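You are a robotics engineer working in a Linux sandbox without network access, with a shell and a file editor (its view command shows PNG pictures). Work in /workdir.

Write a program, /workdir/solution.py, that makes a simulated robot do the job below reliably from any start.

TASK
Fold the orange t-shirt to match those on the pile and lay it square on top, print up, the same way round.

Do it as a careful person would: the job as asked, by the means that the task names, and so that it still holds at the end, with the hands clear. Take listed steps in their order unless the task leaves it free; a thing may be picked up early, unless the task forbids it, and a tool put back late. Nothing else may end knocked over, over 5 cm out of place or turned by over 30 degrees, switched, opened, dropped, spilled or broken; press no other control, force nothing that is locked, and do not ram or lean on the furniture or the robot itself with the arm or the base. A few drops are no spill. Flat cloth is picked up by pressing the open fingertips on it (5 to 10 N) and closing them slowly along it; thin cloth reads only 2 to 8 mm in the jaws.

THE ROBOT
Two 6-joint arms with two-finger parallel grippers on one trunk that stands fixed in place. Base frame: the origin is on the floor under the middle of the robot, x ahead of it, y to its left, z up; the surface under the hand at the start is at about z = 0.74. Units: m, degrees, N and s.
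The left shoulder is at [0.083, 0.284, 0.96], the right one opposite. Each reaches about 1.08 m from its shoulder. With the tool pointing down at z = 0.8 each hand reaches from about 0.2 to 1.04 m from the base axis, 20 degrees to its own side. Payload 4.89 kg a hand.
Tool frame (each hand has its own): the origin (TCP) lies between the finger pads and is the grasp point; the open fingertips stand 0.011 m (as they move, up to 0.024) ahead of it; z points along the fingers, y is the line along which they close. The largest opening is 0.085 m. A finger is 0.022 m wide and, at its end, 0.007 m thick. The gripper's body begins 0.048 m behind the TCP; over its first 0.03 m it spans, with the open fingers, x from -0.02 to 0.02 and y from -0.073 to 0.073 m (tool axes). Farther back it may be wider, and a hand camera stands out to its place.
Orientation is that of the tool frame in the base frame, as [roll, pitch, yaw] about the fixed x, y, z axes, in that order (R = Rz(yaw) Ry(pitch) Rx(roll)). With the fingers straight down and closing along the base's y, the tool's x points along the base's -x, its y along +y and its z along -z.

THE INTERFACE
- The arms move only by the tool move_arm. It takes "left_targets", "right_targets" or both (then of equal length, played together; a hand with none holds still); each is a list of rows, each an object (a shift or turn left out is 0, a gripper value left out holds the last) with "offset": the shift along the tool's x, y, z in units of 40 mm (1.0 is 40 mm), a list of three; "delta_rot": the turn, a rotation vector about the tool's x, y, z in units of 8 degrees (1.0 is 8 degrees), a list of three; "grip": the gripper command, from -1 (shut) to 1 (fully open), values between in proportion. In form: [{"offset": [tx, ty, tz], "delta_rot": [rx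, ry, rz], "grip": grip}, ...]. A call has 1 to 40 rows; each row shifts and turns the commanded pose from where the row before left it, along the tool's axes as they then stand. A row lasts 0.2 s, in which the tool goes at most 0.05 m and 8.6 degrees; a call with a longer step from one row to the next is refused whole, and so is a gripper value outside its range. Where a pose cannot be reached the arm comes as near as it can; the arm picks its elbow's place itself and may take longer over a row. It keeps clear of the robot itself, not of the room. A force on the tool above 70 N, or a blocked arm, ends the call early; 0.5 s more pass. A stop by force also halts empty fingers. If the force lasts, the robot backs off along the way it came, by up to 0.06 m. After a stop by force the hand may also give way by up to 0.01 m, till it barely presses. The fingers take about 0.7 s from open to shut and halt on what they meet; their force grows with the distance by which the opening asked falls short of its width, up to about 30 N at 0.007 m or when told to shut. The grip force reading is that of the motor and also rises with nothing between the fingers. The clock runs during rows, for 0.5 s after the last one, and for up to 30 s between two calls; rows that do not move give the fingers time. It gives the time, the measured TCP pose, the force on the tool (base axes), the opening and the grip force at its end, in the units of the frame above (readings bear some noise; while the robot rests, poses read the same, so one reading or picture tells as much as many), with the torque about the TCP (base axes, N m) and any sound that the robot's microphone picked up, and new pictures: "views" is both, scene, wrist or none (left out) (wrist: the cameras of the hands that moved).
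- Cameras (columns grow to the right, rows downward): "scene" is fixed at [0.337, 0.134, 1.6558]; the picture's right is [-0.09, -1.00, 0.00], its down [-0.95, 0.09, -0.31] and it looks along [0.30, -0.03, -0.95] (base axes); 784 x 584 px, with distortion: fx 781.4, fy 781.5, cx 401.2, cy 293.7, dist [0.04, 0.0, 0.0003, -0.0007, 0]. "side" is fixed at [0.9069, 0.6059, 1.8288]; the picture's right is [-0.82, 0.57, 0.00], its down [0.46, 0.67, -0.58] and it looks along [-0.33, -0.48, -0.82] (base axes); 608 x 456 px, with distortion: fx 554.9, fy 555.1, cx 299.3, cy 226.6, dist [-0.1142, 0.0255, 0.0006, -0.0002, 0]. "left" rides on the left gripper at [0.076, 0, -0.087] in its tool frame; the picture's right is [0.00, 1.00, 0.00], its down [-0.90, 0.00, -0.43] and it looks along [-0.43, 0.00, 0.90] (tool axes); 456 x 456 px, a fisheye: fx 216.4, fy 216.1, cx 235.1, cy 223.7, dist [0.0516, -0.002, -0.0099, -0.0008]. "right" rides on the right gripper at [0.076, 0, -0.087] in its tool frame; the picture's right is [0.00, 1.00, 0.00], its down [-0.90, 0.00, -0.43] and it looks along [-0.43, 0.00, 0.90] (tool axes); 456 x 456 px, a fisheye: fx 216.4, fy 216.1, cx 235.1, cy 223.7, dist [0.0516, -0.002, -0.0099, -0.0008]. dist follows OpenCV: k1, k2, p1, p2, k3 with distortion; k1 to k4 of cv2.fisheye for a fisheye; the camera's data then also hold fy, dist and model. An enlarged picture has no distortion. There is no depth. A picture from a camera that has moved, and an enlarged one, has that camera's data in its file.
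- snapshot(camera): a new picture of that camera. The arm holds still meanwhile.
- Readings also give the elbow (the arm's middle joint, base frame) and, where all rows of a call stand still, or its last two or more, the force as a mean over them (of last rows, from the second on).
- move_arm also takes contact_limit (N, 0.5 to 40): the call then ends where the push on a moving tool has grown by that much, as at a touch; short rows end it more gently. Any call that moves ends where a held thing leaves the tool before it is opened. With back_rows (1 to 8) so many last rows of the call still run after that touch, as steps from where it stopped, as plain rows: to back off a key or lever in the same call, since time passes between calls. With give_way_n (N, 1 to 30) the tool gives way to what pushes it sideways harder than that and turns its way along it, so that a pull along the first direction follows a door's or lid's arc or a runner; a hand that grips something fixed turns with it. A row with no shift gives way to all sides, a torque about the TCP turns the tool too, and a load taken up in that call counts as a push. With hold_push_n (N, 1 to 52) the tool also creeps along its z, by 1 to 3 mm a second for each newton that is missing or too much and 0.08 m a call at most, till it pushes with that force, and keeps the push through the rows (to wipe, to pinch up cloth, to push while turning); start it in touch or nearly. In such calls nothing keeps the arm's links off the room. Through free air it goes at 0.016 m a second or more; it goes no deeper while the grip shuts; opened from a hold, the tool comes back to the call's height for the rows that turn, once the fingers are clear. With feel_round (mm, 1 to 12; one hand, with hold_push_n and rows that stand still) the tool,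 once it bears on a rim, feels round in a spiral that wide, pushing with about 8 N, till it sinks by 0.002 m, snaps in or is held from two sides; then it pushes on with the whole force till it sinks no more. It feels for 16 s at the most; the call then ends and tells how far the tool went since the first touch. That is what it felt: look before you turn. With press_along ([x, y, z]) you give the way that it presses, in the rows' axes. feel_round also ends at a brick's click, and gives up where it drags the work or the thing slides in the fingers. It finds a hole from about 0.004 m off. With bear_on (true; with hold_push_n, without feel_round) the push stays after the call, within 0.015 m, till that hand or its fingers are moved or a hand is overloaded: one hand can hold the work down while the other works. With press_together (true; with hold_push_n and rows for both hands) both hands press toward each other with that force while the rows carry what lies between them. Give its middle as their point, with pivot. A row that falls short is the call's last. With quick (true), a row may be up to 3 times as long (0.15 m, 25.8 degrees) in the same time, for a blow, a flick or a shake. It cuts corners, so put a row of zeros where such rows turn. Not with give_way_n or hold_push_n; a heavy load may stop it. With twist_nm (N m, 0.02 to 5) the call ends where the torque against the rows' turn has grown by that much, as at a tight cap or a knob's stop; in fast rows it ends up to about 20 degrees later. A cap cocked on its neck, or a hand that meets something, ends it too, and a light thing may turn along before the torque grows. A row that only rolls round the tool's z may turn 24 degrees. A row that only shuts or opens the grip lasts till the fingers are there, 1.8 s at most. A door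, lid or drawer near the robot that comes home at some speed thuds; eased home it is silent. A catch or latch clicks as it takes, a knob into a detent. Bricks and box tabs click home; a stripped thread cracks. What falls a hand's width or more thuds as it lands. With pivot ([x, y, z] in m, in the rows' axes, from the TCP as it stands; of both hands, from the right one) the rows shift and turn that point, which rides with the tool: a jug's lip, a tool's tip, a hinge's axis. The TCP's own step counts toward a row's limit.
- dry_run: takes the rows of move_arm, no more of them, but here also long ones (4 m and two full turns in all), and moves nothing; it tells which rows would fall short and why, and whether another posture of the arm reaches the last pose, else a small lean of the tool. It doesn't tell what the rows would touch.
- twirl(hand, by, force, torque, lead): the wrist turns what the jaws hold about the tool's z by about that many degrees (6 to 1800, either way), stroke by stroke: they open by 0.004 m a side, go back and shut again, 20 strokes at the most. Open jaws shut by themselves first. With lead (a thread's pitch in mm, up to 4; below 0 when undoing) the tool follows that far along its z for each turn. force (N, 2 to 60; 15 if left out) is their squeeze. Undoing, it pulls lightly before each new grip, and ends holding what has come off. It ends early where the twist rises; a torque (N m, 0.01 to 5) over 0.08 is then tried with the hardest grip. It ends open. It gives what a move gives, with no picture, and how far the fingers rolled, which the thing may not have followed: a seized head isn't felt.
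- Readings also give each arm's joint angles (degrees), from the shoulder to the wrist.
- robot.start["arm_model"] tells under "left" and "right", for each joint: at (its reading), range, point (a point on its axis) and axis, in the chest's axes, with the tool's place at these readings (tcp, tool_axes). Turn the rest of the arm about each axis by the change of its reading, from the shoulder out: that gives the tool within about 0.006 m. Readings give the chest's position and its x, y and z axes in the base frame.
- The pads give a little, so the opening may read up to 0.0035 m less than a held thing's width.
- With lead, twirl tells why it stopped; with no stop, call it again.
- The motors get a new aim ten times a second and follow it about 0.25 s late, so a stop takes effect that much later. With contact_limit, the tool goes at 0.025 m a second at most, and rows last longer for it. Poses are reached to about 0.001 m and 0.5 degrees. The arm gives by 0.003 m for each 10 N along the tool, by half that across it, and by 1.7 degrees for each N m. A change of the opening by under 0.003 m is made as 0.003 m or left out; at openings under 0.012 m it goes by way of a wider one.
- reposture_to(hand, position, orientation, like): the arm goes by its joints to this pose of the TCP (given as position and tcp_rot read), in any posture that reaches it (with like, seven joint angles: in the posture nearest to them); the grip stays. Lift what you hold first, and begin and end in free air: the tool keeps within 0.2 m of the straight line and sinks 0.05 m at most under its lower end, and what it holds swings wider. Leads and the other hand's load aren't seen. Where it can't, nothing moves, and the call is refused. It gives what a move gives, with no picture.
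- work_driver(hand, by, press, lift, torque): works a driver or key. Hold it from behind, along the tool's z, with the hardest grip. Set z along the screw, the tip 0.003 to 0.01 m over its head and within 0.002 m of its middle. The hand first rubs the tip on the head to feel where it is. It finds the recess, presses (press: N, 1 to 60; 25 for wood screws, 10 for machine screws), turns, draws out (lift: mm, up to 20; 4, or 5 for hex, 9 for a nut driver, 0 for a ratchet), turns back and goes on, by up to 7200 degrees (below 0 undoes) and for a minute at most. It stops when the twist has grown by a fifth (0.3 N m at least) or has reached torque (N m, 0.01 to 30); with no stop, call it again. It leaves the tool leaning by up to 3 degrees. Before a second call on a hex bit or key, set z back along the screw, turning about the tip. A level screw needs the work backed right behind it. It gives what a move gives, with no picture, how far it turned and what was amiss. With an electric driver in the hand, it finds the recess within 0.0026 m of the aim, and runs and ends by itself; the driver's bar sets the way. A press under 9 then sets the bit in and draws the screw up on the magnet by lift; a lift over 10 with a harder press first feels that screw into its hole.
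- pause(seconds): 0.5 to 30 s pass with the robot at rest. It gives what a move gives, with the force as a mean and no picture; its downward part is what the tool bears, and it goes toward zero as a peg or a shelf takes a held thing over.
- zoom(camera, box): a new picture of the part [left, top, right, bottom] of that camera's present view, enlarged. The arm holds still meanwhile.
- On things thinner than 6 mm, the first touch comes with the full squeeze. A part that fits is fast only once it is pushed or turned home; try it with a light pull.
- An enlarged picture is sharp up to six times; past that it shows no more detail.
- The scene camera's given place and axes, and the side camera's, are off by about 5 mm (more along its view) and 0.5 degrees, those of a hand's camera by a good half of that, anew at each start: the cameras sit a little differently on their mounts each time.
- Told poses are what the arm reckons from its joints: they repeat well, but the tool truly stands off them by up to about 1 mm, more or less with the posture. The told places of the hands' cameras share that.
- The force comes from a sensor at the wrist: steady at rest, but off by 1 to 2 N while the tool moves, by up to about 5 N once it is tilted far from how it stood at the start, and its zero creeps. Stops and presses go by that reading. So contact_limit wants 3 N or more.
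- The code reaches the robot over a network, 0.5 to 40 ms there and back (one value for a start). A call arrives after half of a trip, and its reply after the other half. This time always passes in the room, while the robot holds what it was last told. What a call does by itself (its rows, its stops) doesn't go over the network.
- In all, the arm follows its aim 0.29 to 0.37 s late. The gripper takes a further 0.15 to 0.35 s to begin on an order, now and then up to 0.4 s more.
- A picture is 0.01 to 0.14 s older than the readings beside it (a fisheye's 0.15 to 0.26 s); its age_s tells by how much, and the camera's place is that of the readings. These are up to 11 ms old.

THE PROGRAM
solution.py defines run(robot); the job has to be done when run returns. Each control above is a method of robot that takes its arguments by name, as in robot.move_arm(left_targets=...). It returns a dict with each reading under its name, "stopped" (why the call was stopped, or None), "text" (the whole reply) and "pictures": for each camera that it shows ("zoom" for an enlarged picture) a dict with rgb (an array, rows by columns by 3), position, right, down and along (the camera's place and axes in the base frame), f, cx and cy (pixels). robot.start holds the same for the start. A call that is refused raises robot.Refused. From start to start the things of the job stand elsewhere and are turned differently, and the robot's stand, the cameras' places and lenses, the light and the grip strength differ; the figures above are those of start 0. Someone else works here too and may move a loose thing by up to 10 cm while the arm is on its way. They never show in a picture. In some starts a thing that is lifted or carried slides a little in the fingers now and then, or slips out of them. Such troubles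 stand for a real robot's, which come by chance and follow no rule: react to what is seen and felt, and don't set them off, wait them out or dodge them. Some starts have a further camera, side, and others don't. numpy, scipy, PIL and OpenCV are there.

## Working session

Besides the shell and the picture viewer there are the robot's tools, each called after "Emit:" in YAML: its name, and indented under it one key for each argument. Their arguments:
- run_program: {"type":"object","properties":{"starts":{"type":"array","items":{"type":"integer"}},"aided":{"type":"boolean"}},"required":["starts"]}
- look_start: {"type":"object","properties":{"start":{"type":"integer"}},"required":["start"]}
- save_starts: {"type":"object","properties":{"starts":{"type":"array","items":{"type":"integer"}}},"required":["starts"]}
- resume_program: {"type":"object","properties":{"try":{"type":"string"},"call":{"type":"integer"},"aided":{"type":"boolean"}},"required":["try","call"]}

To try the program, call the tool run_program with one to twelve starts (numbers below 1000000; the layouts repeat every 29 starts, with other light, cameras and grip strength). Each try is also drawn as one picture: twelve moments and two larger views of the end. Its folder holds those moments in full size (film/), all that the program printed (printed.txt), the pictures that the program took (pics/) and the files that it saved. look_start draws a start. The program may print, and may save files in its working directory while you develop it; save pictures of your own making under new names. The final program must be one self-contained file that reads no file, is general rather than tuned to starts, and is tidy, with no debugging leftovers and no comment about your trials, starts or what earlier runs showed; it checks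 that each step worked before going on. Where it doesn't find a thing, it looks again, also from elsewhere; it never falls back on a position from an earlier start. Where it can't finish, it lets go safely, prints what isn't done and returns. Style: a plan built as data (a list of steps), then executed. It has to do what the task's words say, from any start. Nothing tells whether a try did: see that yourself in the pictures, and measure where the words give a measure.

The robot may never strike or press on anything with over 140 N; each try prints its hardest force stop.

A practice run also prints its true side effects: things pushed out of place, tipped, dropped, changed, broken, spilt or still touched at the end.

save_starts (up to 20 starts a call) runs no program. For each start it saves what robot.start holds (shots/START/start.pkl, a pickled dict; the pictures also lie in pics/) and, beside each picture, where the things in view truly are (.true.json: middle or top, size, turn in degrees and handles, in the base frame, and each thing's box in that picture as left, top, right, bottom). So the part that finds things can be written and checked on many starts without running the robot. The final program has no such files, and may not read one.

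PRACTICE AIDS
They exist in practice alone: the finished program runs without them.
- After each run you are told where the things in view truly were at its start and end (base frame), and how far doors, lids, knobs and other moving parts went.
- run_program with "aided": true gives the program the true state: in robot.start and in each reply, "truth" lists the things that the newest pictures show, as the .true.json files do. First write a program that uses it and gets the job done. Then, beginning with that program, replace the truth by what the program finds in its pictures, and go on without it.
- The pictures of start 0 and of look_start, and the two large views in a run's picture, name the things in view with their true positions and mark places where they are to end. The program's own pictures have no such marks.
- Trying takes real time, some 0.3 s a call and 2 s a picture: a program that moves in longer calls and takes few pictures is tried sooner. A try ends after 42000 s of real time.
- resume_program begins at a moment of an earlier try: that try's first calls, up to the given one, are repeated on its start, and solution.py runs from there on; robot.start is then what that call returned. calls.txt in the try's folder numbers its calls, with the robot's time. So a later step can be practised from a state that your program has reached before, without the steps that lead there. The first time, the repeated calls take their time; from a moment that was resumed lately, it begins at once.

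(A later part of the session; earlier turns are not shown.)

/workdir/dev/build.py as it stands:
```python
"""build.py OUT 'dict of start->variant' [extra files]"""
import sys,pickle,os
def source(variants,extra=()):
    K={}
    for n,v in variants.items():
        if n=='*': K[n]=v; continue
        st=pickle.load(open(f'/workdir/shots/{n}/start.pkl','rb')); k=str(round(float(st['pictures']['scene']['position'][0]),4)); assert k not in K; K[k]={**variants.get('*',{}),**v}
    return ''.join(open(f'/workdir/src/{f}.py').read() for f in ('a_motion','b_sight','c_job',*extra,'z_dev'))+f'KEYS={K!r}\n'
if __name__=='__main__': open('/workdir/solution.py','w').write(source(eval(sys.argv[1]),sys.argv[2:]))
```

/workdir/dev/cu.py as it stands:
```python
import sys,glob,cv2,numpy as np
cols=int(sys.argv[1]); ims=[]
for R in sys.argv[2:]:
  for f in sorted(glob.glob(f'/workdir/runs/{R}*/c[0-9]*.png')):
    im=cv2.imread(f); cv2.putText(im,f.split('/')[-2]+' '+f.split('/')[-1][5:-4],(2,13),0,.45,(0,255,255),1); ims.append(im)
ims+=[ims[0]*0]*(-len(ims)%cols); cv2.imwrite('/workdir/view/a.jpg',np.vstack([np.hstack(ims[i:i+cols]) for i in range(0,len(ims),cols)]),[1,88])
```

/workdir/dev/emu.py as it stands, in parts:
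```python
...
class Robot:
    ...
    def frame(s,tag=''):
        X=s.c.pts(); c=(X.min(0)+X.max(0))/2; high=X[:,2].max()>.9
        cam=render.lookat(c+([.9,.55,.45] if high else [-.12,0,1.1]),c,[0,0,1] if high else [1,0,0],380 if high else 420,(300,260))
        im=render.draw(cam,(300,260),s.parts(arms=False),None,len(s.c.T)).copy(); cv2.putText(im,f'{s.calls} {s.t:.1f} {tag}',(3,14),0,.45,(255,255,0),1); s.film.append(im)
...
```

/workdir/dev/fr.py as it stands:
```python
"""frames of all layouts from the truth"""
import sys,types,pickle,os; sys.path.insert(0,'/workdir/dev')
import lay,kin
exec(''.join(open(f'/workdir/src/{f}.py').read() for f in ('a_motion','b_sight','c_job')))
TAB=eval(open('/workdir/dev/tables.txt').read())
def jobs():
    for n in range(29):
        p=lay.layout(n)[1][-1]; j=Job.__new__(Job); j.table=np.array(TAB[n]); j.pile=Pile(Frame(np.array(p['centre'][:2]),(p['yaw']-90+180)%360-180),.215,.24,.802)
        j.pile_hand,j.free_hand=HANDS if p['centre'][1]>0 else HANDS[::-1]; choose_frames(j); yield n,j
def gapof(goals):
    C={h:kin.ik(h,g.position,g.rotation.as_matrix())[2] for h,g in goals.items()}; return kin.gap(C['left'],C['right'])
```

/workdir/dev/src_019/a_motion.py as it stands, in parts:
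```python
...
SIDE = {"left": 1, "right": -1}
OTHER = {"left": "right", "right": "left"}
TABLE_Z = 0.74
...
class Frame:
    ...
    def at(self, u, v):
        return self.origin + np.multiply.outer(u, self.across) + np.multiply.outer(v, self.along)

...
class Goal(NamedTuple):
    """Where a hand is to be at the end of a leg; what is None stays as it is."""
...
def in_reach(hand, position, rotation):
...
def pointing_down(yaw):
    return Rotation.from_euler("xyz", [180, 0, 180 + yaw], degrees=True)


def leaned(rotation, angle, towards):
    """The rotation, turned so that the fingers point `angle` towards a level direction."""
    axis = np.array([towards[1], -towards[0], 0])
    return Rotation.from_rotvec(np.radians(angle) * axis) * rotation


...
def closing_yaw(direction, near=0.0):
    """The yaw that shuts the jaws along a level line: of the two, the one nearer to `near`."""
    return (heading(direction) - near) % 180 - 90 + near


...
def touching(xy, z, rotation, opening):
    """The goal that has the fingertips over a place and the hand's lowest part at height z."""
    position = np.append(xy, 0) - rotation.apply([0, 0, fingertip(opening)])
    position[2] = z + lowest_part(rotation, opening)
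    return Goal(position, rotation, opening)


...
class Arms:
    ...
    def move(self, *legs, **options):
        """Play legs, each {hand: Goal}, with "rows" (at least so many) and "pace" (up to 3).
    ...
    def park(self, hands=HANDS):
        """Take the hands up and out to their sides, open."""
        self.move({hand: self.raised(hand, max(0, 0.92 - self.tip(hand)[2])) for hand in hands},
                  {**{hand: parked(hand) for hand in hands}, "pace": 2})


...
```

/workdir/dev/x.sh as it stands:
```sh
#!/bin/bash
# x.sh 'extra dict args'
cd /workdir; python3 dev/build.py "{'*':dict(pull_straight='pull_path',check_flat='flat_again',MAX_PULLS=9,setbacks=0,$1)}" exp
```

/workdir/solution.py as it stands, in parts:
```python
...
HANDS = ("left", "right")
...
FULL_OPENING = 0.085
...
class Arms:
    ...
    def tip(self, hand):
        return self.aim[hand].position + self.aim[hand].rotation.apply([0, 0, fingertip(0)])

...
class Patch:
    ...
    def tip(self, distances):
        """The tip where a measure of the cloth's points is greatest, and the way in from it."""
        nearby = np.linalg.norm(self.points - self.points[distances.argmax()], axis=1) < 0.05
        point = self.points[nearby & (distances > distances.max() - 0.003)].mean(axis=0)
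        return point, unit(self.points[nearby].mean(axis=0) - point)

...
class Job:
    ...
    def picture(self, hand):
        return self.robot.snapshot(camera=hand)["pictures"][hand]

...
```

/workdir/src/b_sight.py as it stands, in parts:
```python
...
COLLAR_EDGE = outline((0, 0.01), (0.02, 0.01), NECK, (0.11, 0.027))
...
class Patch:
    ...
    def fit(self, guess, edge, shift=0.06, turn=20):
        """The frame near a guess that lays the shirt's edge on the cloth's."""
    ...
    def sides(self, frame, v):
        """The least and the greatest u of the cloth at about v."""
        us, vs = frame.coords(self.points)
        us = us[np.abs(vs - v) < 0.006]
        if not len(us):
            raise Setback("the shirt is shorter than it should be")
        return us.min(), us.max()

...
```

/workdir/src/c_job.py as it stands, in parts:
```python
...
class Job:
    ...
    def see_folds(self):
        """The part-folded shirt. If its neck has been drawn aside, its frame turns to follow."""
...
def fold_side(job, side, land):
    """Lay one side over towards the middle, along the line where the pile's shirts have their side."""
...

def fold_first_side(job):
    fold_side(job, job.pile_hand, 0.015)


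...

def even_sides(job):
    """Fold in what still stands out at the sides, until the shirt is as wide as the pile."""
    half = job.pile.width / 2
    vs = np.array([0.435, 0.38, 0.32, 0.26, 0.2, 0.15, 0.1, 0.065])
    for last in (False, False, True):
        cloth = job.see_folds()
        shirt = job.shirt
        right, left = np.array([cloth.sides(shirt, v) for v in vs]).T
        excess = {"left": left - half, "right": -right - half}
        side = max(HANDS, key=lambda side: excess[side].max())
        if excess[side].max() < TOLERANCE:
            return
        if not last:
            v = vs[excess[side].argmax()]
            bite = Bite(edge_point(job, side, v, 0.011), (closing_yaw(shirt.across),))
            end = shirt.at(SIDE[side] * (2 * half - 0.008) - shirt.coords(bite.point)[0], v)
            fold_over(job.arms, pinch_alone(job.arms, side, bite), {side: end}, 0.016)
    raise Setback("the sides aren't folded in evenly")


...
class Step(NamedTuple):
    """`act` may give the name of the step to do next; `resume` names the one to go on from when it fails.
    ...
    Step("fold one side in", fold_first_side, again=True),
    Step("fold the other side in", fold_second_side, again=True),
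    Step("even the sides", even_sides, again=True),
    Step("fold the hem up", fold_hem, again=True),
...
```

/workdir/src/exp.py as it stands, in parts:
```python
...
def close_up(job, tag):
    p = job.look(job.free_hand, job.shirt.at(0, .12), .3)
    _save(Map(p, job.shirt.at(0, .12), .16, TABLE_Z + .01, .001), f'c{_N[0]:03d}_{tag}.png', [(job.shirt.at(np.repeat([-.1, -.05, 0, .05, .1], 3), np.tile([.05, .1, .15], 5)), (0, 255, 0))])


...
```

View /workdir/view/a.jpg

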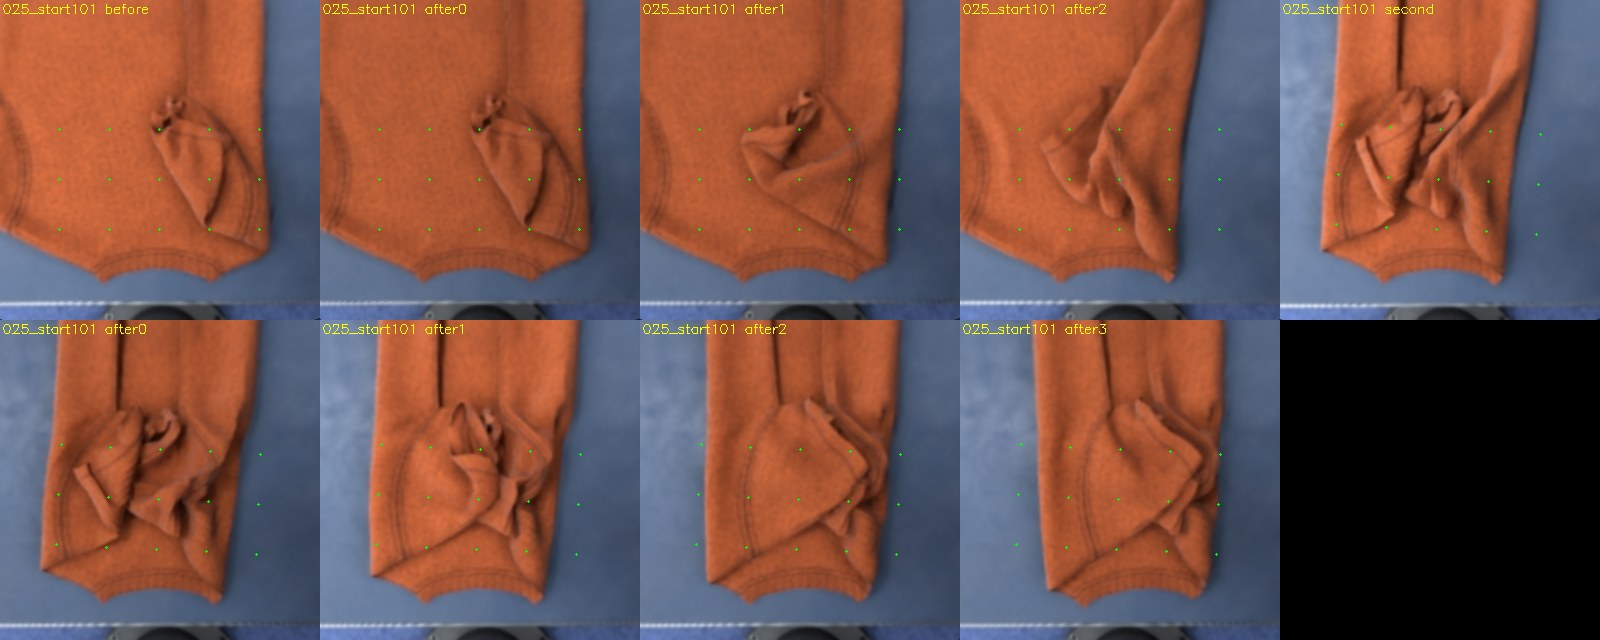

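```bash
cd /workdir; cat dev/dry.py | head -70; python3 - <<'E'
s=open('src/c_job.py').read()
new='''def leaning_in(hand, frame, xy, height, opening):
    """The goal that has both fingertips on a line along the shirt, with the wrist leaning to its own side."""
    upright = pointing_down(closing_yaw(frame.along, -90 * SIDE[hand]))
    goals = (touching(xy, TABLE_Z + height, leaned(upright, lean, -SIDE[hand] * frame.across), opening)
             for lean in range(SW_LEAN, 46, 4))
    return next((goal for goal in goals if in_reach(hand, goal.position + [0, 0, 0.02], goal.rotation)), None)


def smooth_sleeve(job, side, height):
    """Hold the folded side down by its crease with one hand, and stroke its sleeve out flat with the other."""
    cloth = job.see_folds()
    arms, shirt, other = job.arms, job.shirt, OTHER[side]
    crease = max(SIDE[side] * np.array(cloth.sides(shirt, 0.115)))

    def hand_at(hand, inset, v, z, opening):
        return {hand: leaning_in(hand, shirt, shirt.at(SIDE[side] * (crease - inset), v), z, opening)}

    arms.move({**hand_at(side, -0.05, 0.115, 0.12, 0.07), **hand_at(other, 0.12, 0.12, 0.12, SW_OPEN), "pace": 2})
    arms.move({**hand_at(side, 0.014, 0.115, 0.04, 0.07), **hand_at(other, SW_IN, 0.12, 0.07, SW_OPEN)},
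              {**hand_at(side, 0.014, 0.115, SW_HOLD, 0.07), **hand_at(other, SW_IN, 0.12, 0.04, SW_OPEN)},
              hand_at(other, SW_IN, 0.12, height, SW_OPEN), {other: Goal()})
    arms.move({**hand_at(other, 0.175, 0.14, height, SW_OPEN), "rows": 6},
              hand_at(other, 0.19, 0.14, 0.1, SW_OPEN), hand_at(side, 0, 0.115, 0.1, 0.07))


SW_LEAN, SW_OPEN, SW_IN, SW_HOLD, SW_1, SW_2 = 20, 0.035, 0.042, 0.006, 0.014, 0.018


def fold_first_side(job):
    fold_side(job, job.pile_hand, 0.015)


def smooth_first_sleeve(job):
    smooth_sleeve(job, job.pile_hand, SW_1)


def fold_second_side(job):
    fold_side(job, job.free_hand, 0.02)


def smooth_second_sleeve(job):
    smooth_sleeve(job, job.free_hand, SW_2)


'''
s=s[:s.index("def fold_first_side(job):")]+new+s[s.index("def even_sides(job):"):]
s=s.replace('''    Step("fold the other side in", fold_second_side, again=True),
''','''    Step("smooth its sleeve out", smooth_first_sleeve, "fold the other side in"),
    Step("fold the other side in", fold_second_side, again=True),
    Step("smooth the other sleeve out", smooth_second_sleeve, "even the sides"),
''')
open('src/c_job.py','w').write(s)
s=open('src/exp.py').read()
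s+='''

def try_smooth(job):
    job.shirt = job.folding
    c = job.see_folds()
    job.shirt = c.fit(job.shirt, COLLAR_EDGE)
    for f in V['seq']:
        globals()[f](job)
        job.arms.park()
        close_up(job, f)
    if V.get('go_on'): return V['go_on']
    raise SystemExit
'''
open('src/exp.py','w').write(s)
E
```

```text
"""kinematics only: least gap between the arms in the folding steps, all layouts"""
import fr,sys; from fr import *
fr.log=lambda *a:None; fr._r=lambda *a:None
class K:
    class Refused(Exception): pass
    def __init__(s): s.p={h:parked(h)[:2] for h in HANDS}; s.start=s.rd(); s.worst=(9,); s.ex=-9; s.q=[]
    def rd(s):
        d=dict(stopped=None,text='')
        for h in HANDS: d.update({h+'_position':s.p[h][0],h+'_tcp_rot':s.p[h][1].as_euler('xyz',degrees=True),h+'_gripper_width':.003})
        return d
    def move_arm(s,left_targets=None,right_targets=None,quick=False,**k):
        R={h:r for h,r in zip(HANDS,(left_targets,right_targets)) if r}
        for i in range(len(next(iter(R.values())))):
            for h in R:
                p,r=s.p[h]; o,t=np.array(R[h][i]['offset'])*.04,np.array(R[h][i]['delta_rot'])*8; assert np.linalg.norm(o)<.05*(1+2*quick) and np.linalg.norm(t)<8.6*(1+2*quick)
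                s.p[h]=p+r.apply(o),r*Rotation.from_rotvec(t,degrees=True)
            I={h:kin.ik(h,s.p[h][0],s.p[h][1].as_matrix()) for h in HANDS}; s.worst=min(s.worst,kin.gap(I['left'][2],I['right'][2])); s.ex=max(s.ex,*[I[h][1] for h in HANDS]); s.q+=[I[h][0] for h in HANDS]
        return s.rd()
class Ideal:
    def __init__(s,f,U):
        u,v=np.meshgrid(np.arange(-.27,.27,.003),np.arange(0,.476,.003)); m=abs(u)<np.minimum(U,np.interp(v,[0,.122,.2,.2001,.476],[.053,.267,.225,.173,.173])); s.points=f.at(u[m],v[m])
    tip,sides,ends=Patch.tip,Patch.sides,Patch.ends
def test(j,step,U=1):
    j.robot=k=K(); j.arms=Arms(k); j.shirt=j.folding; j.seen=Ideal(j.shirt,U); j.openings=0
    def see(): j.arms.move({j.free_hand:viewing(j.free_hand,j.shirt.at(0,.23),.52),j.pile_hand:parked(j.pile_hand),'pace':2}); return j.seen
    j.see_folds=see
    try: see(); step(j); see()
    except Setback as e: return '  FAIL  '
    q=np.array(k.q); bad=q[:,2].max()>164 or q[:,3].min()<-66 or abs(q[:,5]).max()>175 or q[:,4].min()<12 or q[:,4].max()>168
    return '%4.0f(%d%d)'%(k.worst[0]*1e3,*k.worst[1:])+('R' if k.ex>.001 else 'J' if bad else ' ')
if __name__=='__main__':
    V=eval(sys.argv[1])
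    for n,j in jobs():
        row=[]
        for v in V:
            vars(fr).update(v); row+=[test(j,fold_first_side),test(j,fold_second_side),'|']
        print('%2d'%n,*row,test(j,fold_hem,.095))
```

```bash
cd /workdir/dev; sed -e "s/row+=\[test(j,fold_first_side),test(j,fold_second_side),'|'\]/row+=[test(j,smooth_first_sleeve,.112),test(j,smooth_second_sleeve,.112),'|']/" -e "s/,\*row,test(j,fold_hem,.095))/,*row)/" dry.py > dry2.py; timeout 560 python3 dry2.py "[dict(SW_LEAN=20),dict(SW_LEAN=28)]" 2>&1 | tail -40 | cut -c1-200; sed -n 1,60p kin.py | grep -n -i -A14 "def gap\|caps\|radius" | head -50
```

```text
 0   11(77)    12(77)  |   12(77)    14(77)  |
 1   11(77)    12(77)  |   12(77)    14(77)  |
 2   11(77)    12(77)  |   12(77)    14(77)  |
 3   11(77)    12(77)  |   12(77)    14(77)  |
 4   11(77)    12(77)  |   12(77)    14(77)  |
 5   11(77)    12(77)  |   12(77)    14(77)  |
 6   11(77)    12(77)  |   12(77)    14(77)  |
 7   11(77)    12(77)  |   12(77)    14(77)  |
 8   11(77)    12(77)  |   12(77)    14(77)  |
 9   11(77)    12(77)  |   12(77)    14(77)  |
10   11(77)    12(77)  |   12(77)    14(77)  |
11   11(77)    12(77)  |   12(77)    14(77)  |
12   11(77)    12(77)  |   12(77)    14(77)  |
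13   11(77)    12(77)  |   12(77)    14(77)  |
14   11(77)    12(77)  |   12(77)    14(77)  |
15   11(77)    12(77)  |   12(77)    14(77)  |
16   11(77)    12(77)  |   12(77)    14(77)  |
17   11(77)    12(77)  |   12(77)    14(77)  |
18   11(77)    12(77)  |   12(77)    14(77)  |
19   11(77)    12(77)  |   12(77)    14(77)  |
20   11(77)    12(77)  |   12(77)    14(77)  |
21   11(77)    12(77)  |   12(77)    14(77)  |
22   11(77)    12(77)  |   12(77)    14(77)  |
23   11(77)    12(77)  |   12(77)    14(77)  |
24   11(77)    12(77)  |   12(77)    14(77)  |
25   11(77)    12(77)  |   12(77)    14(77)  |
26   11(77)    12(77)  |   12(77)    14(77)  |
27   11(77)    12(77)  |   12(77)    14(77)  |
28   11(77)    12(77)  |   12(77)    14(77)  |
1:"""UR5e kinematics in the mirrored (left arm) frame, and capsules."""
2-import numpy as np
3-BASE=np.array([0.06,0.42,0.96]); Z=np.array([0,0,1.])
4-def ik(h,p,R,sign=1):
5-    """returns joints (deg, 6), excess reach, points"""
6-    M=np.array([1,1 if h=='left' else -1,1.]); p=p*M; z=R[:,2]*M; x=R[:,0]*M
7-    W=p-0.242*z-BASE; rho=np.hypot(*W[:2]); a=np.arctan2(W[1],W[0])+np.arcsin(min(1,0.134/rho))
8-    e=np.array([np.cos(a),np.sin(a),0]); n=np.array([-e[1],e[0],0])
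9-    x5=np.cross(z,n)*sign; s5=np.linalg.norm(x5); x5=x5/(s5+1e-12)
10-    q5=np.degrees(np.arctan2(s5*sign,-z@n))
11-    Q=W-0.0997*x5; r,zz=Q@e,Q[2]; d=np.hypot(r,zz); dc=np.clip(d,0.115,0.8168)
12-    q3=np.arccos((dc*dc-.425**2-.392**2)/(2*.425*.392)); q2=np.arctan2(r,zz)-np.arctan2(.392*np.sin(q3),.425+.392*np.cos(q3))
13-    phi=np.degrees(np.arctan2(x5@e,x5[2])); q4=(np.degrees(q2+q3)+90-phi+76)%360-76
14-    q6=-np.degrees(np.arctan2(np.cross(-x5,x)@z,-x5@x))
15-    el=0.425*(np.sin(q2)*e+np.cos(q2)*Z); q=r*e+zz*Z
--
17:    caps=[(S(-0.138*n),S(el-0.138*n),0.055),(S(el-0.17*n),S(el+0.02*n),0.058),(S(el-0.007*n),S(q-0.007*n),0.042),(S(q+0.02*n),S(q-0.10*n),0.042),(S(Q-0.03*x5),S(W-0.02*x5),0.042),(S(W-0.03*z),S(W+0.15*z),0.042)]
18:    pp=p*M; caps+=[(pp-0.065*R[:,2]-0.05*R[:,1],pp-0.065*R[:,2]+0.05*R[:,1],0.025),(pp-0.06*R[:,2],pp+0.012*R[:,2],0.013),(pp-0.10*R[:,2]+0.04*R[:,0],pp-0.10*R[:,2]+0.078*R[:,0],0.022)]
19:    return np.array([-np.degrees(a),np.degrees(q2),np.degrees(q3),q4,q5,q6]),d-0.8168,caps
20-def segdist(a,b,c,d):
21-    u=b-a; v=d-c; r=a-c; aa=u@u; bb=u@v; ee=v@v; cc=u@r; ff=v@r
22-    s=np.clip((bb*ff-cc*ee)/(aa*ee-bb*bb+1e-13),0,1); t=np.clip((bb*s+ff)/ee,0,1); s=np.clip((bb*t-cc)/aa,0,1)
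23-    return np.linalg.norm(r+u*s-v*t)
24:def gap(A,B): return min((segdist(a,b,c,d)-r-s,i,j) for i,(a,b,r) in enumerate(A) for j,(c,d,s) in enumerate(B))
```

```bash
cd /workdir; dev/x.sh "take_tip='try_smooth',SW_LEAN=24,views=('none',),side=('try_smooth',),seq=['smooth_first_sleeve','fold_second_side','smooth_second_sleeve'],go_on='even the sides'"; python3 -m py_compile solution.py; sed -i "s/side=('try_smooth',)/side=()/; s/'side': ('try_smooth',)/'side': ('stack',)/" solution.py; tail -1 solution.py
```

```text
KEYS={'*': {'pull_straight': 'pull_path', 'check_flat': 'flat_again', 'MAX_PULLS': 9, 'setbacks': 0, 'take_tip': 'try_smooth', 'SW_LEAN': 24, 'views': ('none',), 'side': ('stack',), 'seq': ['smooth_first_sleeve', 'fold_second_side', 'smooth_second_sleeve'], 'go_on': 'even the sides'}}
```

Emit:
resume_program:
  try: "019_start101"
  call: 53
  aided: true

```text
start 101: the program ran to its end; ended at 258 s after 90 calls; force stops 0; side effects: none; picture: runs/026_start101/film.png
truly, at the start (base frame, m): orange t-shirt middle [0.765, -0.073, 0.766], its own corners (two of the hem, then the upper outer ends) [[0.722, -0.114, 0.746], [0.73, -0.061, 0.742], [0.787, -0.1, 0.741], [0.711, 0.063, 0.747]], the middle of its top edge [0.789, -0.022, 0.742], 20% lying open; folded orange t-shirt middle [0.775, -0.397, 0.792], turned -74.0 degrees; folded orange t-shirt middle [0.78, -0.387, 0.771], turned -72.0 degrees; folded orange t-shirt middle [0.777, -0.392, 0.75], turned -75.0 degrees
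truly, at the end (base frame, m): orange t-shirt middle [0.767, -0.396, 0.814], its own corners (two of the hem, then the upper outer ends) [[0.85, -0.281, 0.804], [0.888, -0.444, 0.807], [0.792, -0.36, 0.811], [0.811, -0.455, 0.821]], the middle of its top edge [0.886, -0.348, 0.802], 28% lying open
The shirt reaches at most 0.9 cm over the pile's edges, its print lies 1.3 cm off the middle, and nothing sticks out by more than 0.6 cm.
The shirt is folded and lies on the pile.
```

```bash
cd /workdir; L=runs/026_start101/log.txt; grep -E "SETBACK|Trace|Error|bundle \[|stack \[" $L; grep " tee " $L | awk '{printf "%s ",$NF}'; echo; grep -A30 try_smooth $L | grep -E "t=|>" | cut -c1-170 | sed -n 2,12p; cp $(ls runs/026_start101/m*take_bundle.png | tail -1) /tmp/b.png; python3 - <<'E'
import cv2,glob
d='/workdir/runs/026_start101/'
cv2.imwrite(d+'c900_bundle.png',cv2.resize(cv2.imread('/tmp/b.png')[145:305,145:305],(320,320)))
for f in glob.glob(d+'m*_stack.png'):
    if 'check' not in f: cv2.imwrite(d+'c901_stack.png',cv2.resize(cv2.imread(f)[65:385,65:385],(320,320)))
E
python3 dev/cu.py 5 026
```

```text
     bundle [0.086, -0.108, 0.006, 0.228]
     stack [0.009, 0.006] out [0.009, -0.003, 0.009, 0.004]
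0.77 0.77 0.77 0.77 0.77 0.77 0.766 0.766 0.777 0.777 0.77 0.77 0.77 0.791 0.791 0.791 0.838 0.838 
#4 [16] t=109.7 n=5 L [0.45, 0.52, 1.15] F[0.0, -0.0, 0.0] w85.3/0 R [0.83, -0.234, 1.072] F[0.0, -1.0, -1.0] w85.3/0 
#6 [21] t=111.9 n=3 L [0.45, 0.52, 1.15] F[0.0, -0.0, 0.0] w85.3/0 R [0.832, -0.394, 1.073] F[1.0, -1.0, -0.0] w85.3/0 
#8 [29] t=115.2 n=7 L [0.777, 0.054, 1.178] F[0.0, -0.0, 0.0] w85.3/0 R [0.449, -0.519, 1.152] F[0.0, 0.0, -0.0] w85.3/0 
     fit [0.53, 0.02] 0 -> [0.531, 0.006] 0.0 misfit 0.0009
     fit [0.53, 0.02] 0 -> [0.531, 0.006] 0.0 misfit 0.0009
#10 [33] t=116.4 n=2 L [0.778, 0.041, 1.178] F[0.0, 0.0, 0.0] w85.3/0 R [0.45, -0.52, 1.15] F[-1.0, 0.0, 0.0] w85.3/0 
     fit [0.531, 0.006] 0 -> [0.53, 0.009] -0.2 misfit 0.0009
#12 [40] t=119.5 n=7 L [0.652, 0.031, 0.886] F[-1.0, 0.0, 0.0] w35.4/0 R [0.644, -0.156, 0.878] F[-1.0, -0.0, -1.0] w70.4/0 
#13 [74] t=122.3 n=6 L [0.652, -0.047, 0.78] F[-1.0, 0.0, 1.0] w35.4/0 R [0.646, -0.09, 0.766] F[-1.0, -1.0, 1.0] w70.4/0 
#14 [116] t=125.0 n=10 L [0.671, 0.102, 0.866] F[-1.0, 0.0, 1.0] w35.4/0 R [0.646, -0.104, 0.859] F[-1.0, -1.0, -1.0] w70.4/0 
#15 [122] t=127.7 n=9 L [0.448, 0.519, 1.15] F[0.0, -0.0, -0.0] w85.3/0 R [0.452, -0.52, 1.151] F[-0.0, 0.0, -0.0] w85.3/0 
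```

View /workdir/view/a.jpg

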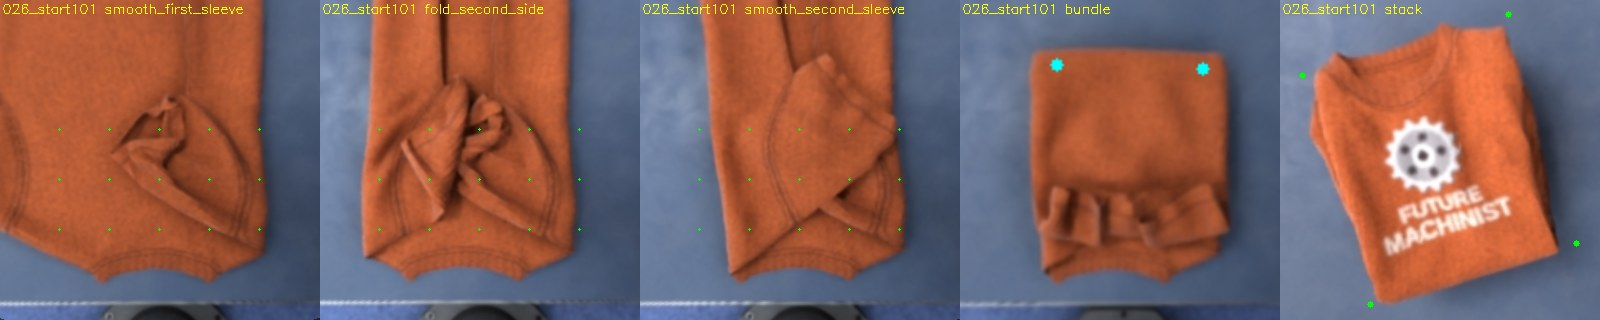

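```bash
cd /workdir; python3 - <<'E'
s=open('src/c_job.py').read()
new='''def leaning_in(hand, frame, xy, height, opening, lean):
    """The goal that has both fingertips on a line along the shirt, with the wrist leaning to its own side."""
    upright = pointing_down(closing_yaw(frame.along, -90 * SIDE[hand]))
    goals = (touching(xy, TABLE_Z + height, leaned(upright, angle, -SIDE[hand] * frame.across), opening)
             for angle in range(lean, 46, 4))
    return next((goal for goal in goals if in_reach(hand, goal.position + [0, 0, 0.02], goal.rotation)), None)


def smooth_sleeve(job, side, height):
    """Hold the folded side down by its crease with one hand, and stroke its sleeve out flat with the other."""
    cloth = job.see_folds()
    arms, shirt, other = job.arms, job.shirt, OTHER[side]
    crease = max(SIDE[side] * np.array(cloth.sides(shirt, 0.11)))

    def holder(inset, z):
        return {side: leaning_in(side, shirt, shirt.at(SIDE[side] * (crease - inset), 0.11), z, FULL_OPENING, SW_HLEAN)}

    def stroker(inset, z, v=0.11):
        return {other: leaning_in(other, shirt, shirt.at(SIDE[side] * (crease - inset), v), z, SW_OPEN, SW_LEAN)}

    arms.move({**holder(-0.05, 0.12), **stroker(0.12, 0.12), "pace": 2})
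    arms.move({**holder(SW_HIN, 0.04), **stroker(0.06, 0.09)}, holder(SW_HIN, SW_HOLD),
              stroker(SW_IN, 0.05), stroker(SW_IN, height), {other: Goal()})
    arms.move({**stroker(0.16, height + SW_RISE, 0.12), "rows": 6}, stroker(0.17, 0.1, 0.12), holder(0, 0.1))


SW_LEAN, SW_HLEAN, SW_OPEN, SW_IN, SW_HIN, SW_HOLD, SW_1, SW_2, SW_RISE = 10, 38, 0.02, 0.024, 0.022, 0.001, 0.018, 0.02, 0.002


'''
s=s[:s.index("def leaning_in(")]+new+s[s.index("def fold_first_side(job):"):]
open('src/c_job.py','w').write(s)
E
cd dev; timeout 560 python3 dry2.py "[dict()]" 2>&1 | awk '{print $2,$3}' | sort | uniq -c; cd ..; dev/x.sh "take_tip='try_smooth',seq=['smooth_first_sleeve','fold_second_side','smooth_second_sleeve']"; python3 -m py_compile solution.py
```

```text
     29 -8(77) -7(77)
```

Emit:
resume_program:
  try: "019_start101"
  call: 53
  aided: true

```text
start 101: the program ran to its end; ended at 177 s after 41 calls; force stops 0; side effects: none; picture: runs/027_start101/film.png
truly, at the start (base frame, m): orange t-shirt middle [0.765, -0.073, 0.766], its own corners (two of the hem, then the upper outer ends) [[0.722, -0.114, 0.746], [0.73, -0.061, 0.742], [0.787, -0.1, 0.741], [0.711, 0.063, 0.747]], the middle of its top edge [0.789, -0.022, 0.742], 20% lying open; folded orange t-shirt middle [0.775, -0.397, 0.792], turned -74.0 degrees; folded orange t-shirt middle [0.78, -0.387, 0.771], turned -72.0 degrees; folded orange t-shirt middle [0.777, -0.392, 0.75], turned -75.0 degrees
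truly, at the end (base frame, m): orange t-shirt middle [0.753, 0.012, 0.747], its own corners (two of the hem, then the upper outer ends) [[1.004, 0.048, 0.76], [0.993, 0.012, 0.753], [0.606, -0.091, 0.746], [0.649, -0.02, 0.758]], the middle of its top edge [0.539, 0.026, 0.742], 52% lying open; folded orange t-shirt middle [0.775, -0.397, 0.792], turned -74.0 degrees; folded orange t-shirt middle [0.78, -0.387, 0.771], turned -72.0 degrees
```

```bash
cd /workdir; L=runs/027_start101/log.txt; grep -E "SETBACK|Trace|Error|bundle \[|stack \[" $L; grep " tee " $L | awk '{printf "%s ",$NF}'; echo; grep -E "w20|w19|   >" $L | cut -c1-170 | head -14; python3 dev/cu.py 5 027
```

```text
0.77 0.77 0.77 0.77 0.77 0.77 0.774 0.774 0.774 0.774 0.777 
#12 [46] t=119.7 n=8 L [0.641, 0.026, 0.886] F[-0.0, 0.0, 0.0] w19.7/0 R [0.638, -0.155, 0.874] F[-1.0, -0.0, 0.0] w85.3/0 
#13 [77] t=122.0 n=8 L [0.64, -0.07, 0.784] F[-0.0, 0.0, 0.0] w19.7/0 R [0.639, -0.084, 0.759] F[-2.0, -0.0, 4.0] w85.3/0 
#14 [130] t=124.9 n=11 L [0.651, 0.075, 0.867] F[-0.0, 0.0, 0.0] w19.7/0 R [0.639, -0.106, 0.856] F[-2.0, -1.0, -1.0] w85.3/0 
#36 [691] t=165.0 n=8 L [0.642, 0.178, 0.876] F[-1.0, 1.0, 1.0] w85.3/0 R [0.638, -0.004, 0.886] F[-1.0, -0.0, -0.0] w19.7/0 
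#37 [727] t=167.3 n=8 L [0.641, 0.105, 0.759] F[-1.0, 2.0, 8.0] w85.7/0 R [0.64, 0.091, 0.786] F[-1.0, -1.0, 0.0] w19.7/0 
#38 [801] t=170.2 n=11 L [0.64, 0.126, 0.855] F[-1.0, 1.0, 1.0] w85.3/0 R [0.65, -0.056, 0.866] F[-0.0, -0.0, -0.0] w20.1/0 
```

View /workdir/view/a.jpg

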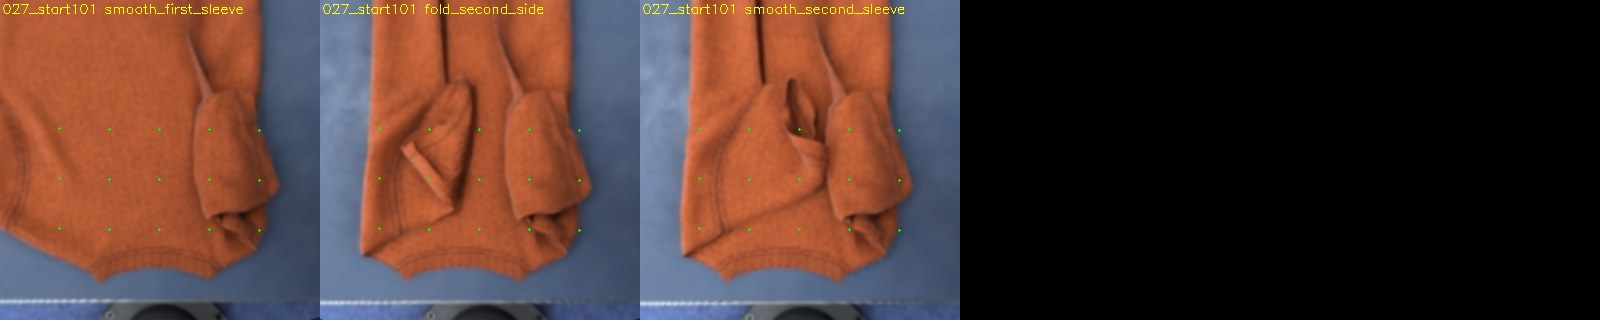

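```bash
cd /workdir; cat >> src/exp.py <<'E'


def smooth_split(job):
    arms = job.arms; move = arms.move
    def split(*legs, **k):
        for leg in legs:
            r = move(leg, **k)
            if min(arms.tip(h)[2] for h in HANDS) < .9:
                for h in HANDS: p = job.picture(h); cv2.imwrite(f'c{_N[0]:03d}_{h}.png', cv2.resize(np.ascontiguousarray(p['rgb'][130:390, 100:360, ::-1]), (320, 320)))
        return r
    arms.move = split
    smooth_first_sleeve(job)
    arms.move = move
E
dev/x.sh "take_tip='try_smooth',seq=['smooth_split']"; python3 -m py_compile solution.py
```

```text
(no output)
```

Emit:
resume_program:
  try: "019_start101"
  call: 53
  aided: true

```text
start 101: the program ran to its end; ended at 136 s after 42 calls; force stops 0; side effects: none; picture: runs/028_start101/film.png
truly, at the start (base frame, m): orange t-shirt middle [0.765, -0.073, 0.766], its own corners (two of the hem, then the upper outer ends) [[0.722, -0.114, 0.746], [0.73, -0.061, 0.742], [0.787, -0.1, 0.741], [0.711, 0.063, 0.747]], the middle of its top edge [0.789, -0.022, 0.742], 20% lying open; folded orange t-shirt middle [0.775, -0.397, 0.792], turned -74.0 degrees; folded orange t-shirt middle [0.78, -0.387, 0.771], turned -72.0 degrees; folded orange t-shirt middle [0.777, -0.392, 0.75], turned -75.0 degrees
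truly, at the end (base frame, m): orange t-shirt middle [0.756, 0.031, 0.745], its own corners (two of the hem, then the upper outer ends) [[1.016, 0.16, 0.75], [0.998, -0.012, 0.758], [0.63, 0.05, 0.756], [0.663, 0.179, 0.741]], the middle of its top edge [0.538, 0.01, 0.742], 72% lying open; folded orange t-shirt middle [0.775, -0.397, 0.792], turned -74.0 degrees; folded orange t-shirt middle [0.78, -0.387, 0.771], turned -72.0 degrees
```

```bash
cd /workdir; L=runs/028_start101/log.txt; grep -E "SETBACK|Trace|Error" $L; grep " tee " $L | awk '{printf "%s ",$NF}'; echo; grep "t=" $L | cut -c1-130 | tail -12;  python3 dev/cu.py 6 028
```

```text
0.77 0.77 0.77 0.77 0.77 0.77 0.77 0.77 0.77 0.77 0.77 0.77 0.77 0.77 0.77 0.77 0.77 0.77 0.77 0.77 0.77 0.77 0.77 0.77 0.77 
#11 [48] t=117.4 n=1 L [0.778, 0.043, 1.178] F[0.0, -0.0, 0.0] w85.3/0 
#13 [58] t=120.7 n=8 L [0.642, 0.026, 0.885] F[-1.0, -0.0, 0.0] w19.7/0 R [0.64, -0.155, 0.875] F[-2.0, -1.0, -1.0] w85.3/0 
#16 [65] t=122.0 n=3 L [0.642, -0.034, 0.856] F[-0.0, 0.0, 0.0] w19.7/0 R [0.641, -0.082, 0.796] F[-2.0, -1.0, 0.0] w85.3/0 
#19 [82] t=123.0 n=1 R [0.642, -0.082, 0.758] F[-2.0, -2.0, 5.0] w85.3/0 
#22 [120] t=124.1 n=2 L [0.642, -0.07, 0.816] F[-0.0, 0.0, 0.0] w19.7/0 
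#25 [151] t=125.0 n=1 L [0.642, -0.07, 0.784] F[-0.0, 1.0, 3.0] w19.7/0 
#28 [182] t=125.9 n=1 L [0.642, -0.07, 0.784] F[0.0, 1.0, 2.0] w19.7/0 
#31 [233] t=127.8 n=6 L [0.651, 0.066, 0.786] F[0.0, -0.0, -0.0] w19.7/0 
#34 [251] t=128.9 n=2 L [0.652, 0.077, 0.866] F[-0.0, 1.0, -0.0] w19.7/0 
#37 [263] t=130.2 n=3 R [0.641, -0.104, 0.856] F[-2.0, -1.0, -1.0] w85.3/0 
#40 [270] t=133.1 n=10 L [0.448, 0.519, 1.151] F[-0.0, -1.0, -0.0] w85.3/0 R [0.451, -0.52, 1.151] F[-0.0, -0.0, -0.0] w85.3/0 
#41 [274] t=136.3 n=8 L [0.729, 0.008, 0.953] F[-0.0, -0.0, 0.0] w85.3/0 R [0.45, -0.519, 1.15] F[-1.0, 0.0, -1.0] w85.3/0 
```

View /workdir/view/a.jpg

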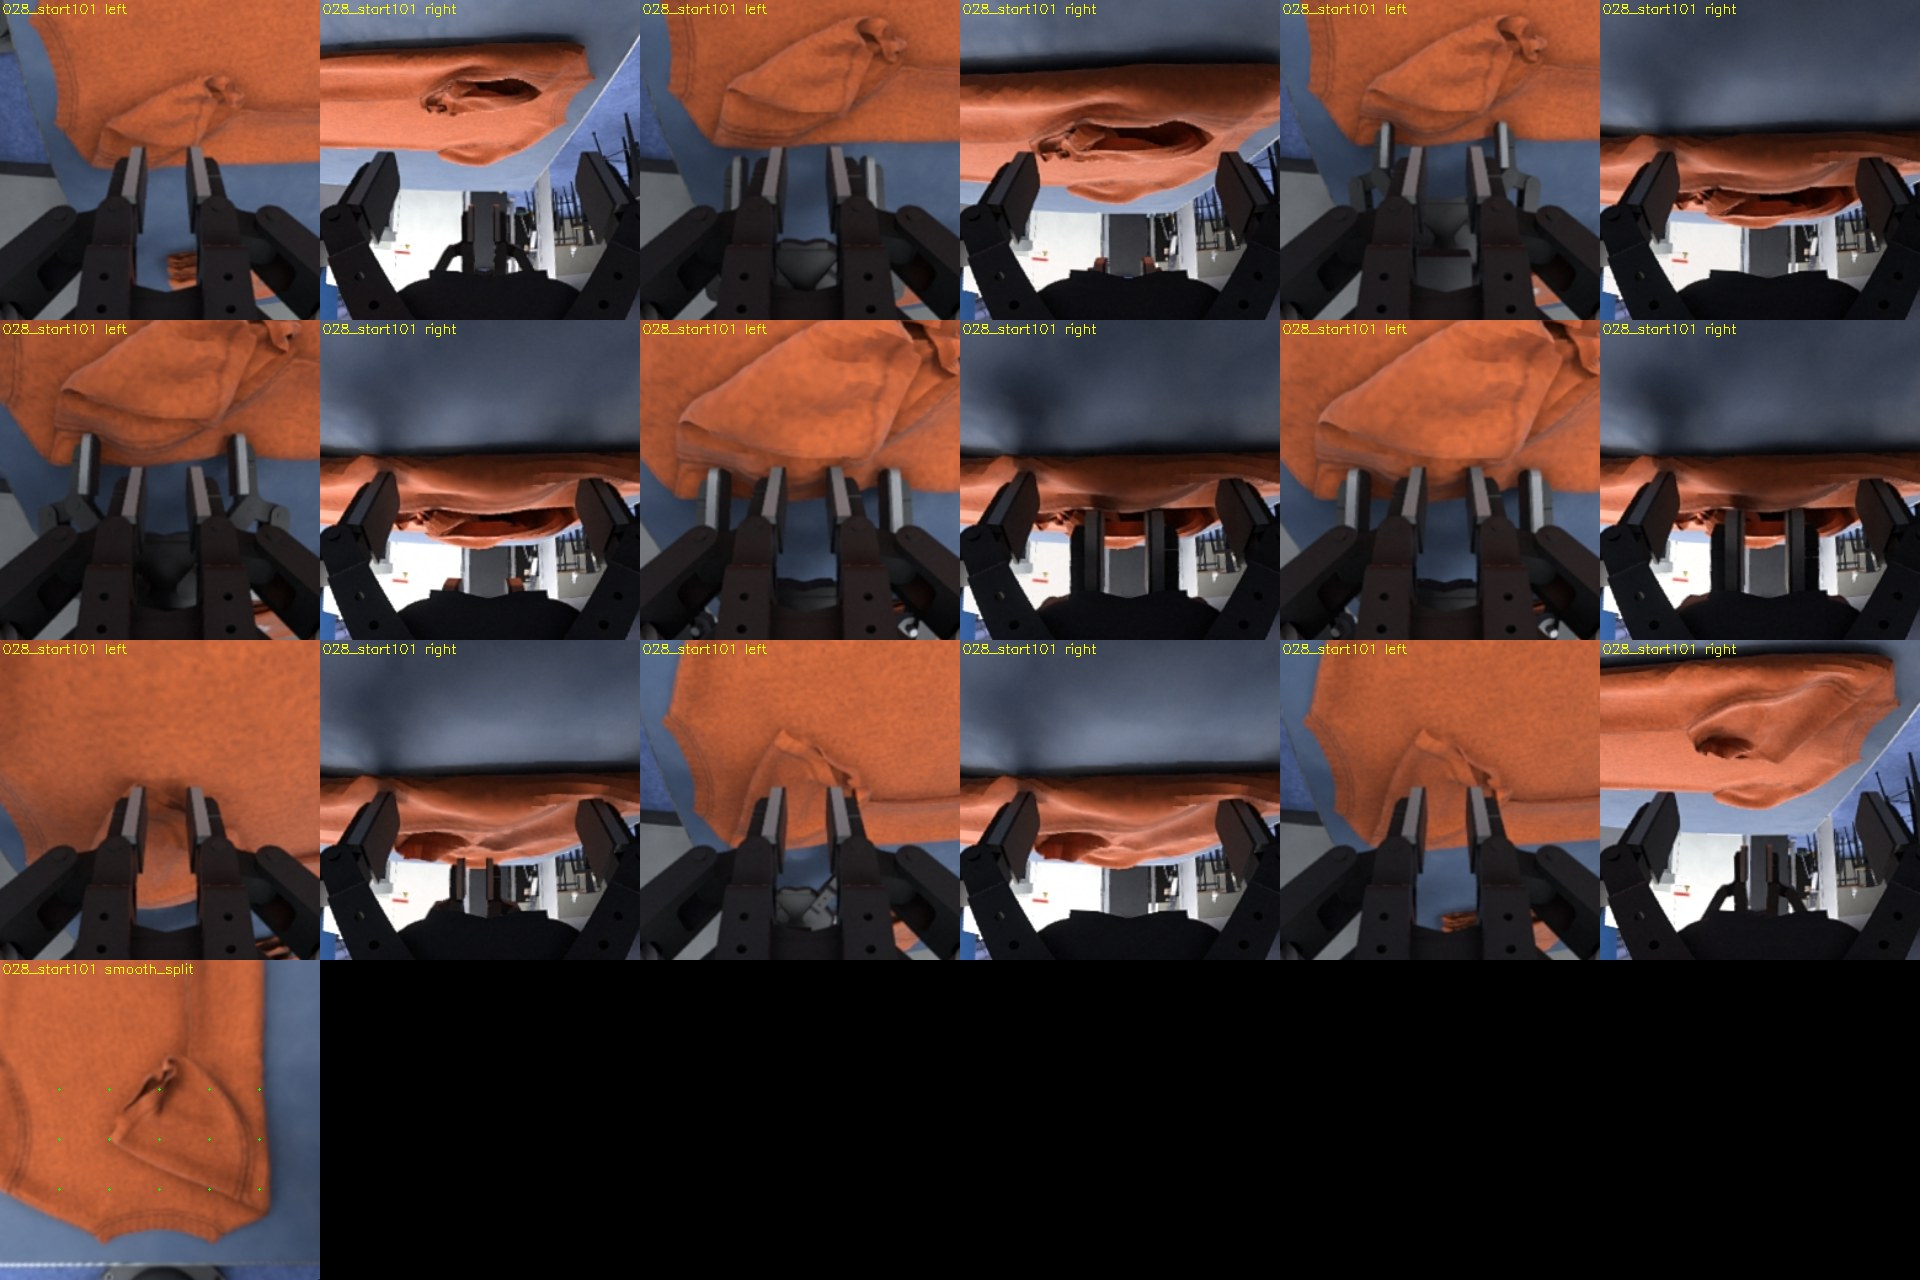

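```bash
cd /workdir; python3 - <<'E'
s=open('src/c_job.py').read()
s=s.replace('''    arms.move({**stroker(0.16, height + SW_RISE, 0.12), "rows": 6}, stroker(0.17, 0.1, 0.12), holder(0, 0.1))
''','''    arms.move({**stroker(0.21, height + SW_RISE, 0.125), "rows": 8}, {other: Goal()})
    arms.move({**stroker(0.25, 0.1, 0.125), **holder(-0.03, 0.1)})
''')
s=s.replace("10, 38, 0.02, 0.024, 0.022, 0.001, 0.018, 0.02, 0.002","10, 38, 0.02, 0.027, 0.022, 0.001, 0.018, 0.021, 0.002")
open('src/c_job.py','w').write(s)
E
cd dev; timeout 560 python3 dry2.py "[dict(),dict(SW_LEAN=22,SW_IN=.022)]" 2>&1 | awk '{$1=""; print}' | sort | uniq -c; cd ..; python3 dev/build.py "{'*':dict(setbacks=1,tmax=330,lenient=('size','neatly','square')),**{n:dict(SW_LEAN=22,SW_IN=.022,SW_1=.016,SW_2=.019,SW_OPEN=.028) for n in (1,3,5,8,10,25)}}"; python3 -m py_compile solution.py
```

```text
      1  -5(77) -4(77) | -7(77) -5(77) |
     28  -7(77) -5(77) | -7(77) -5(77) |
```

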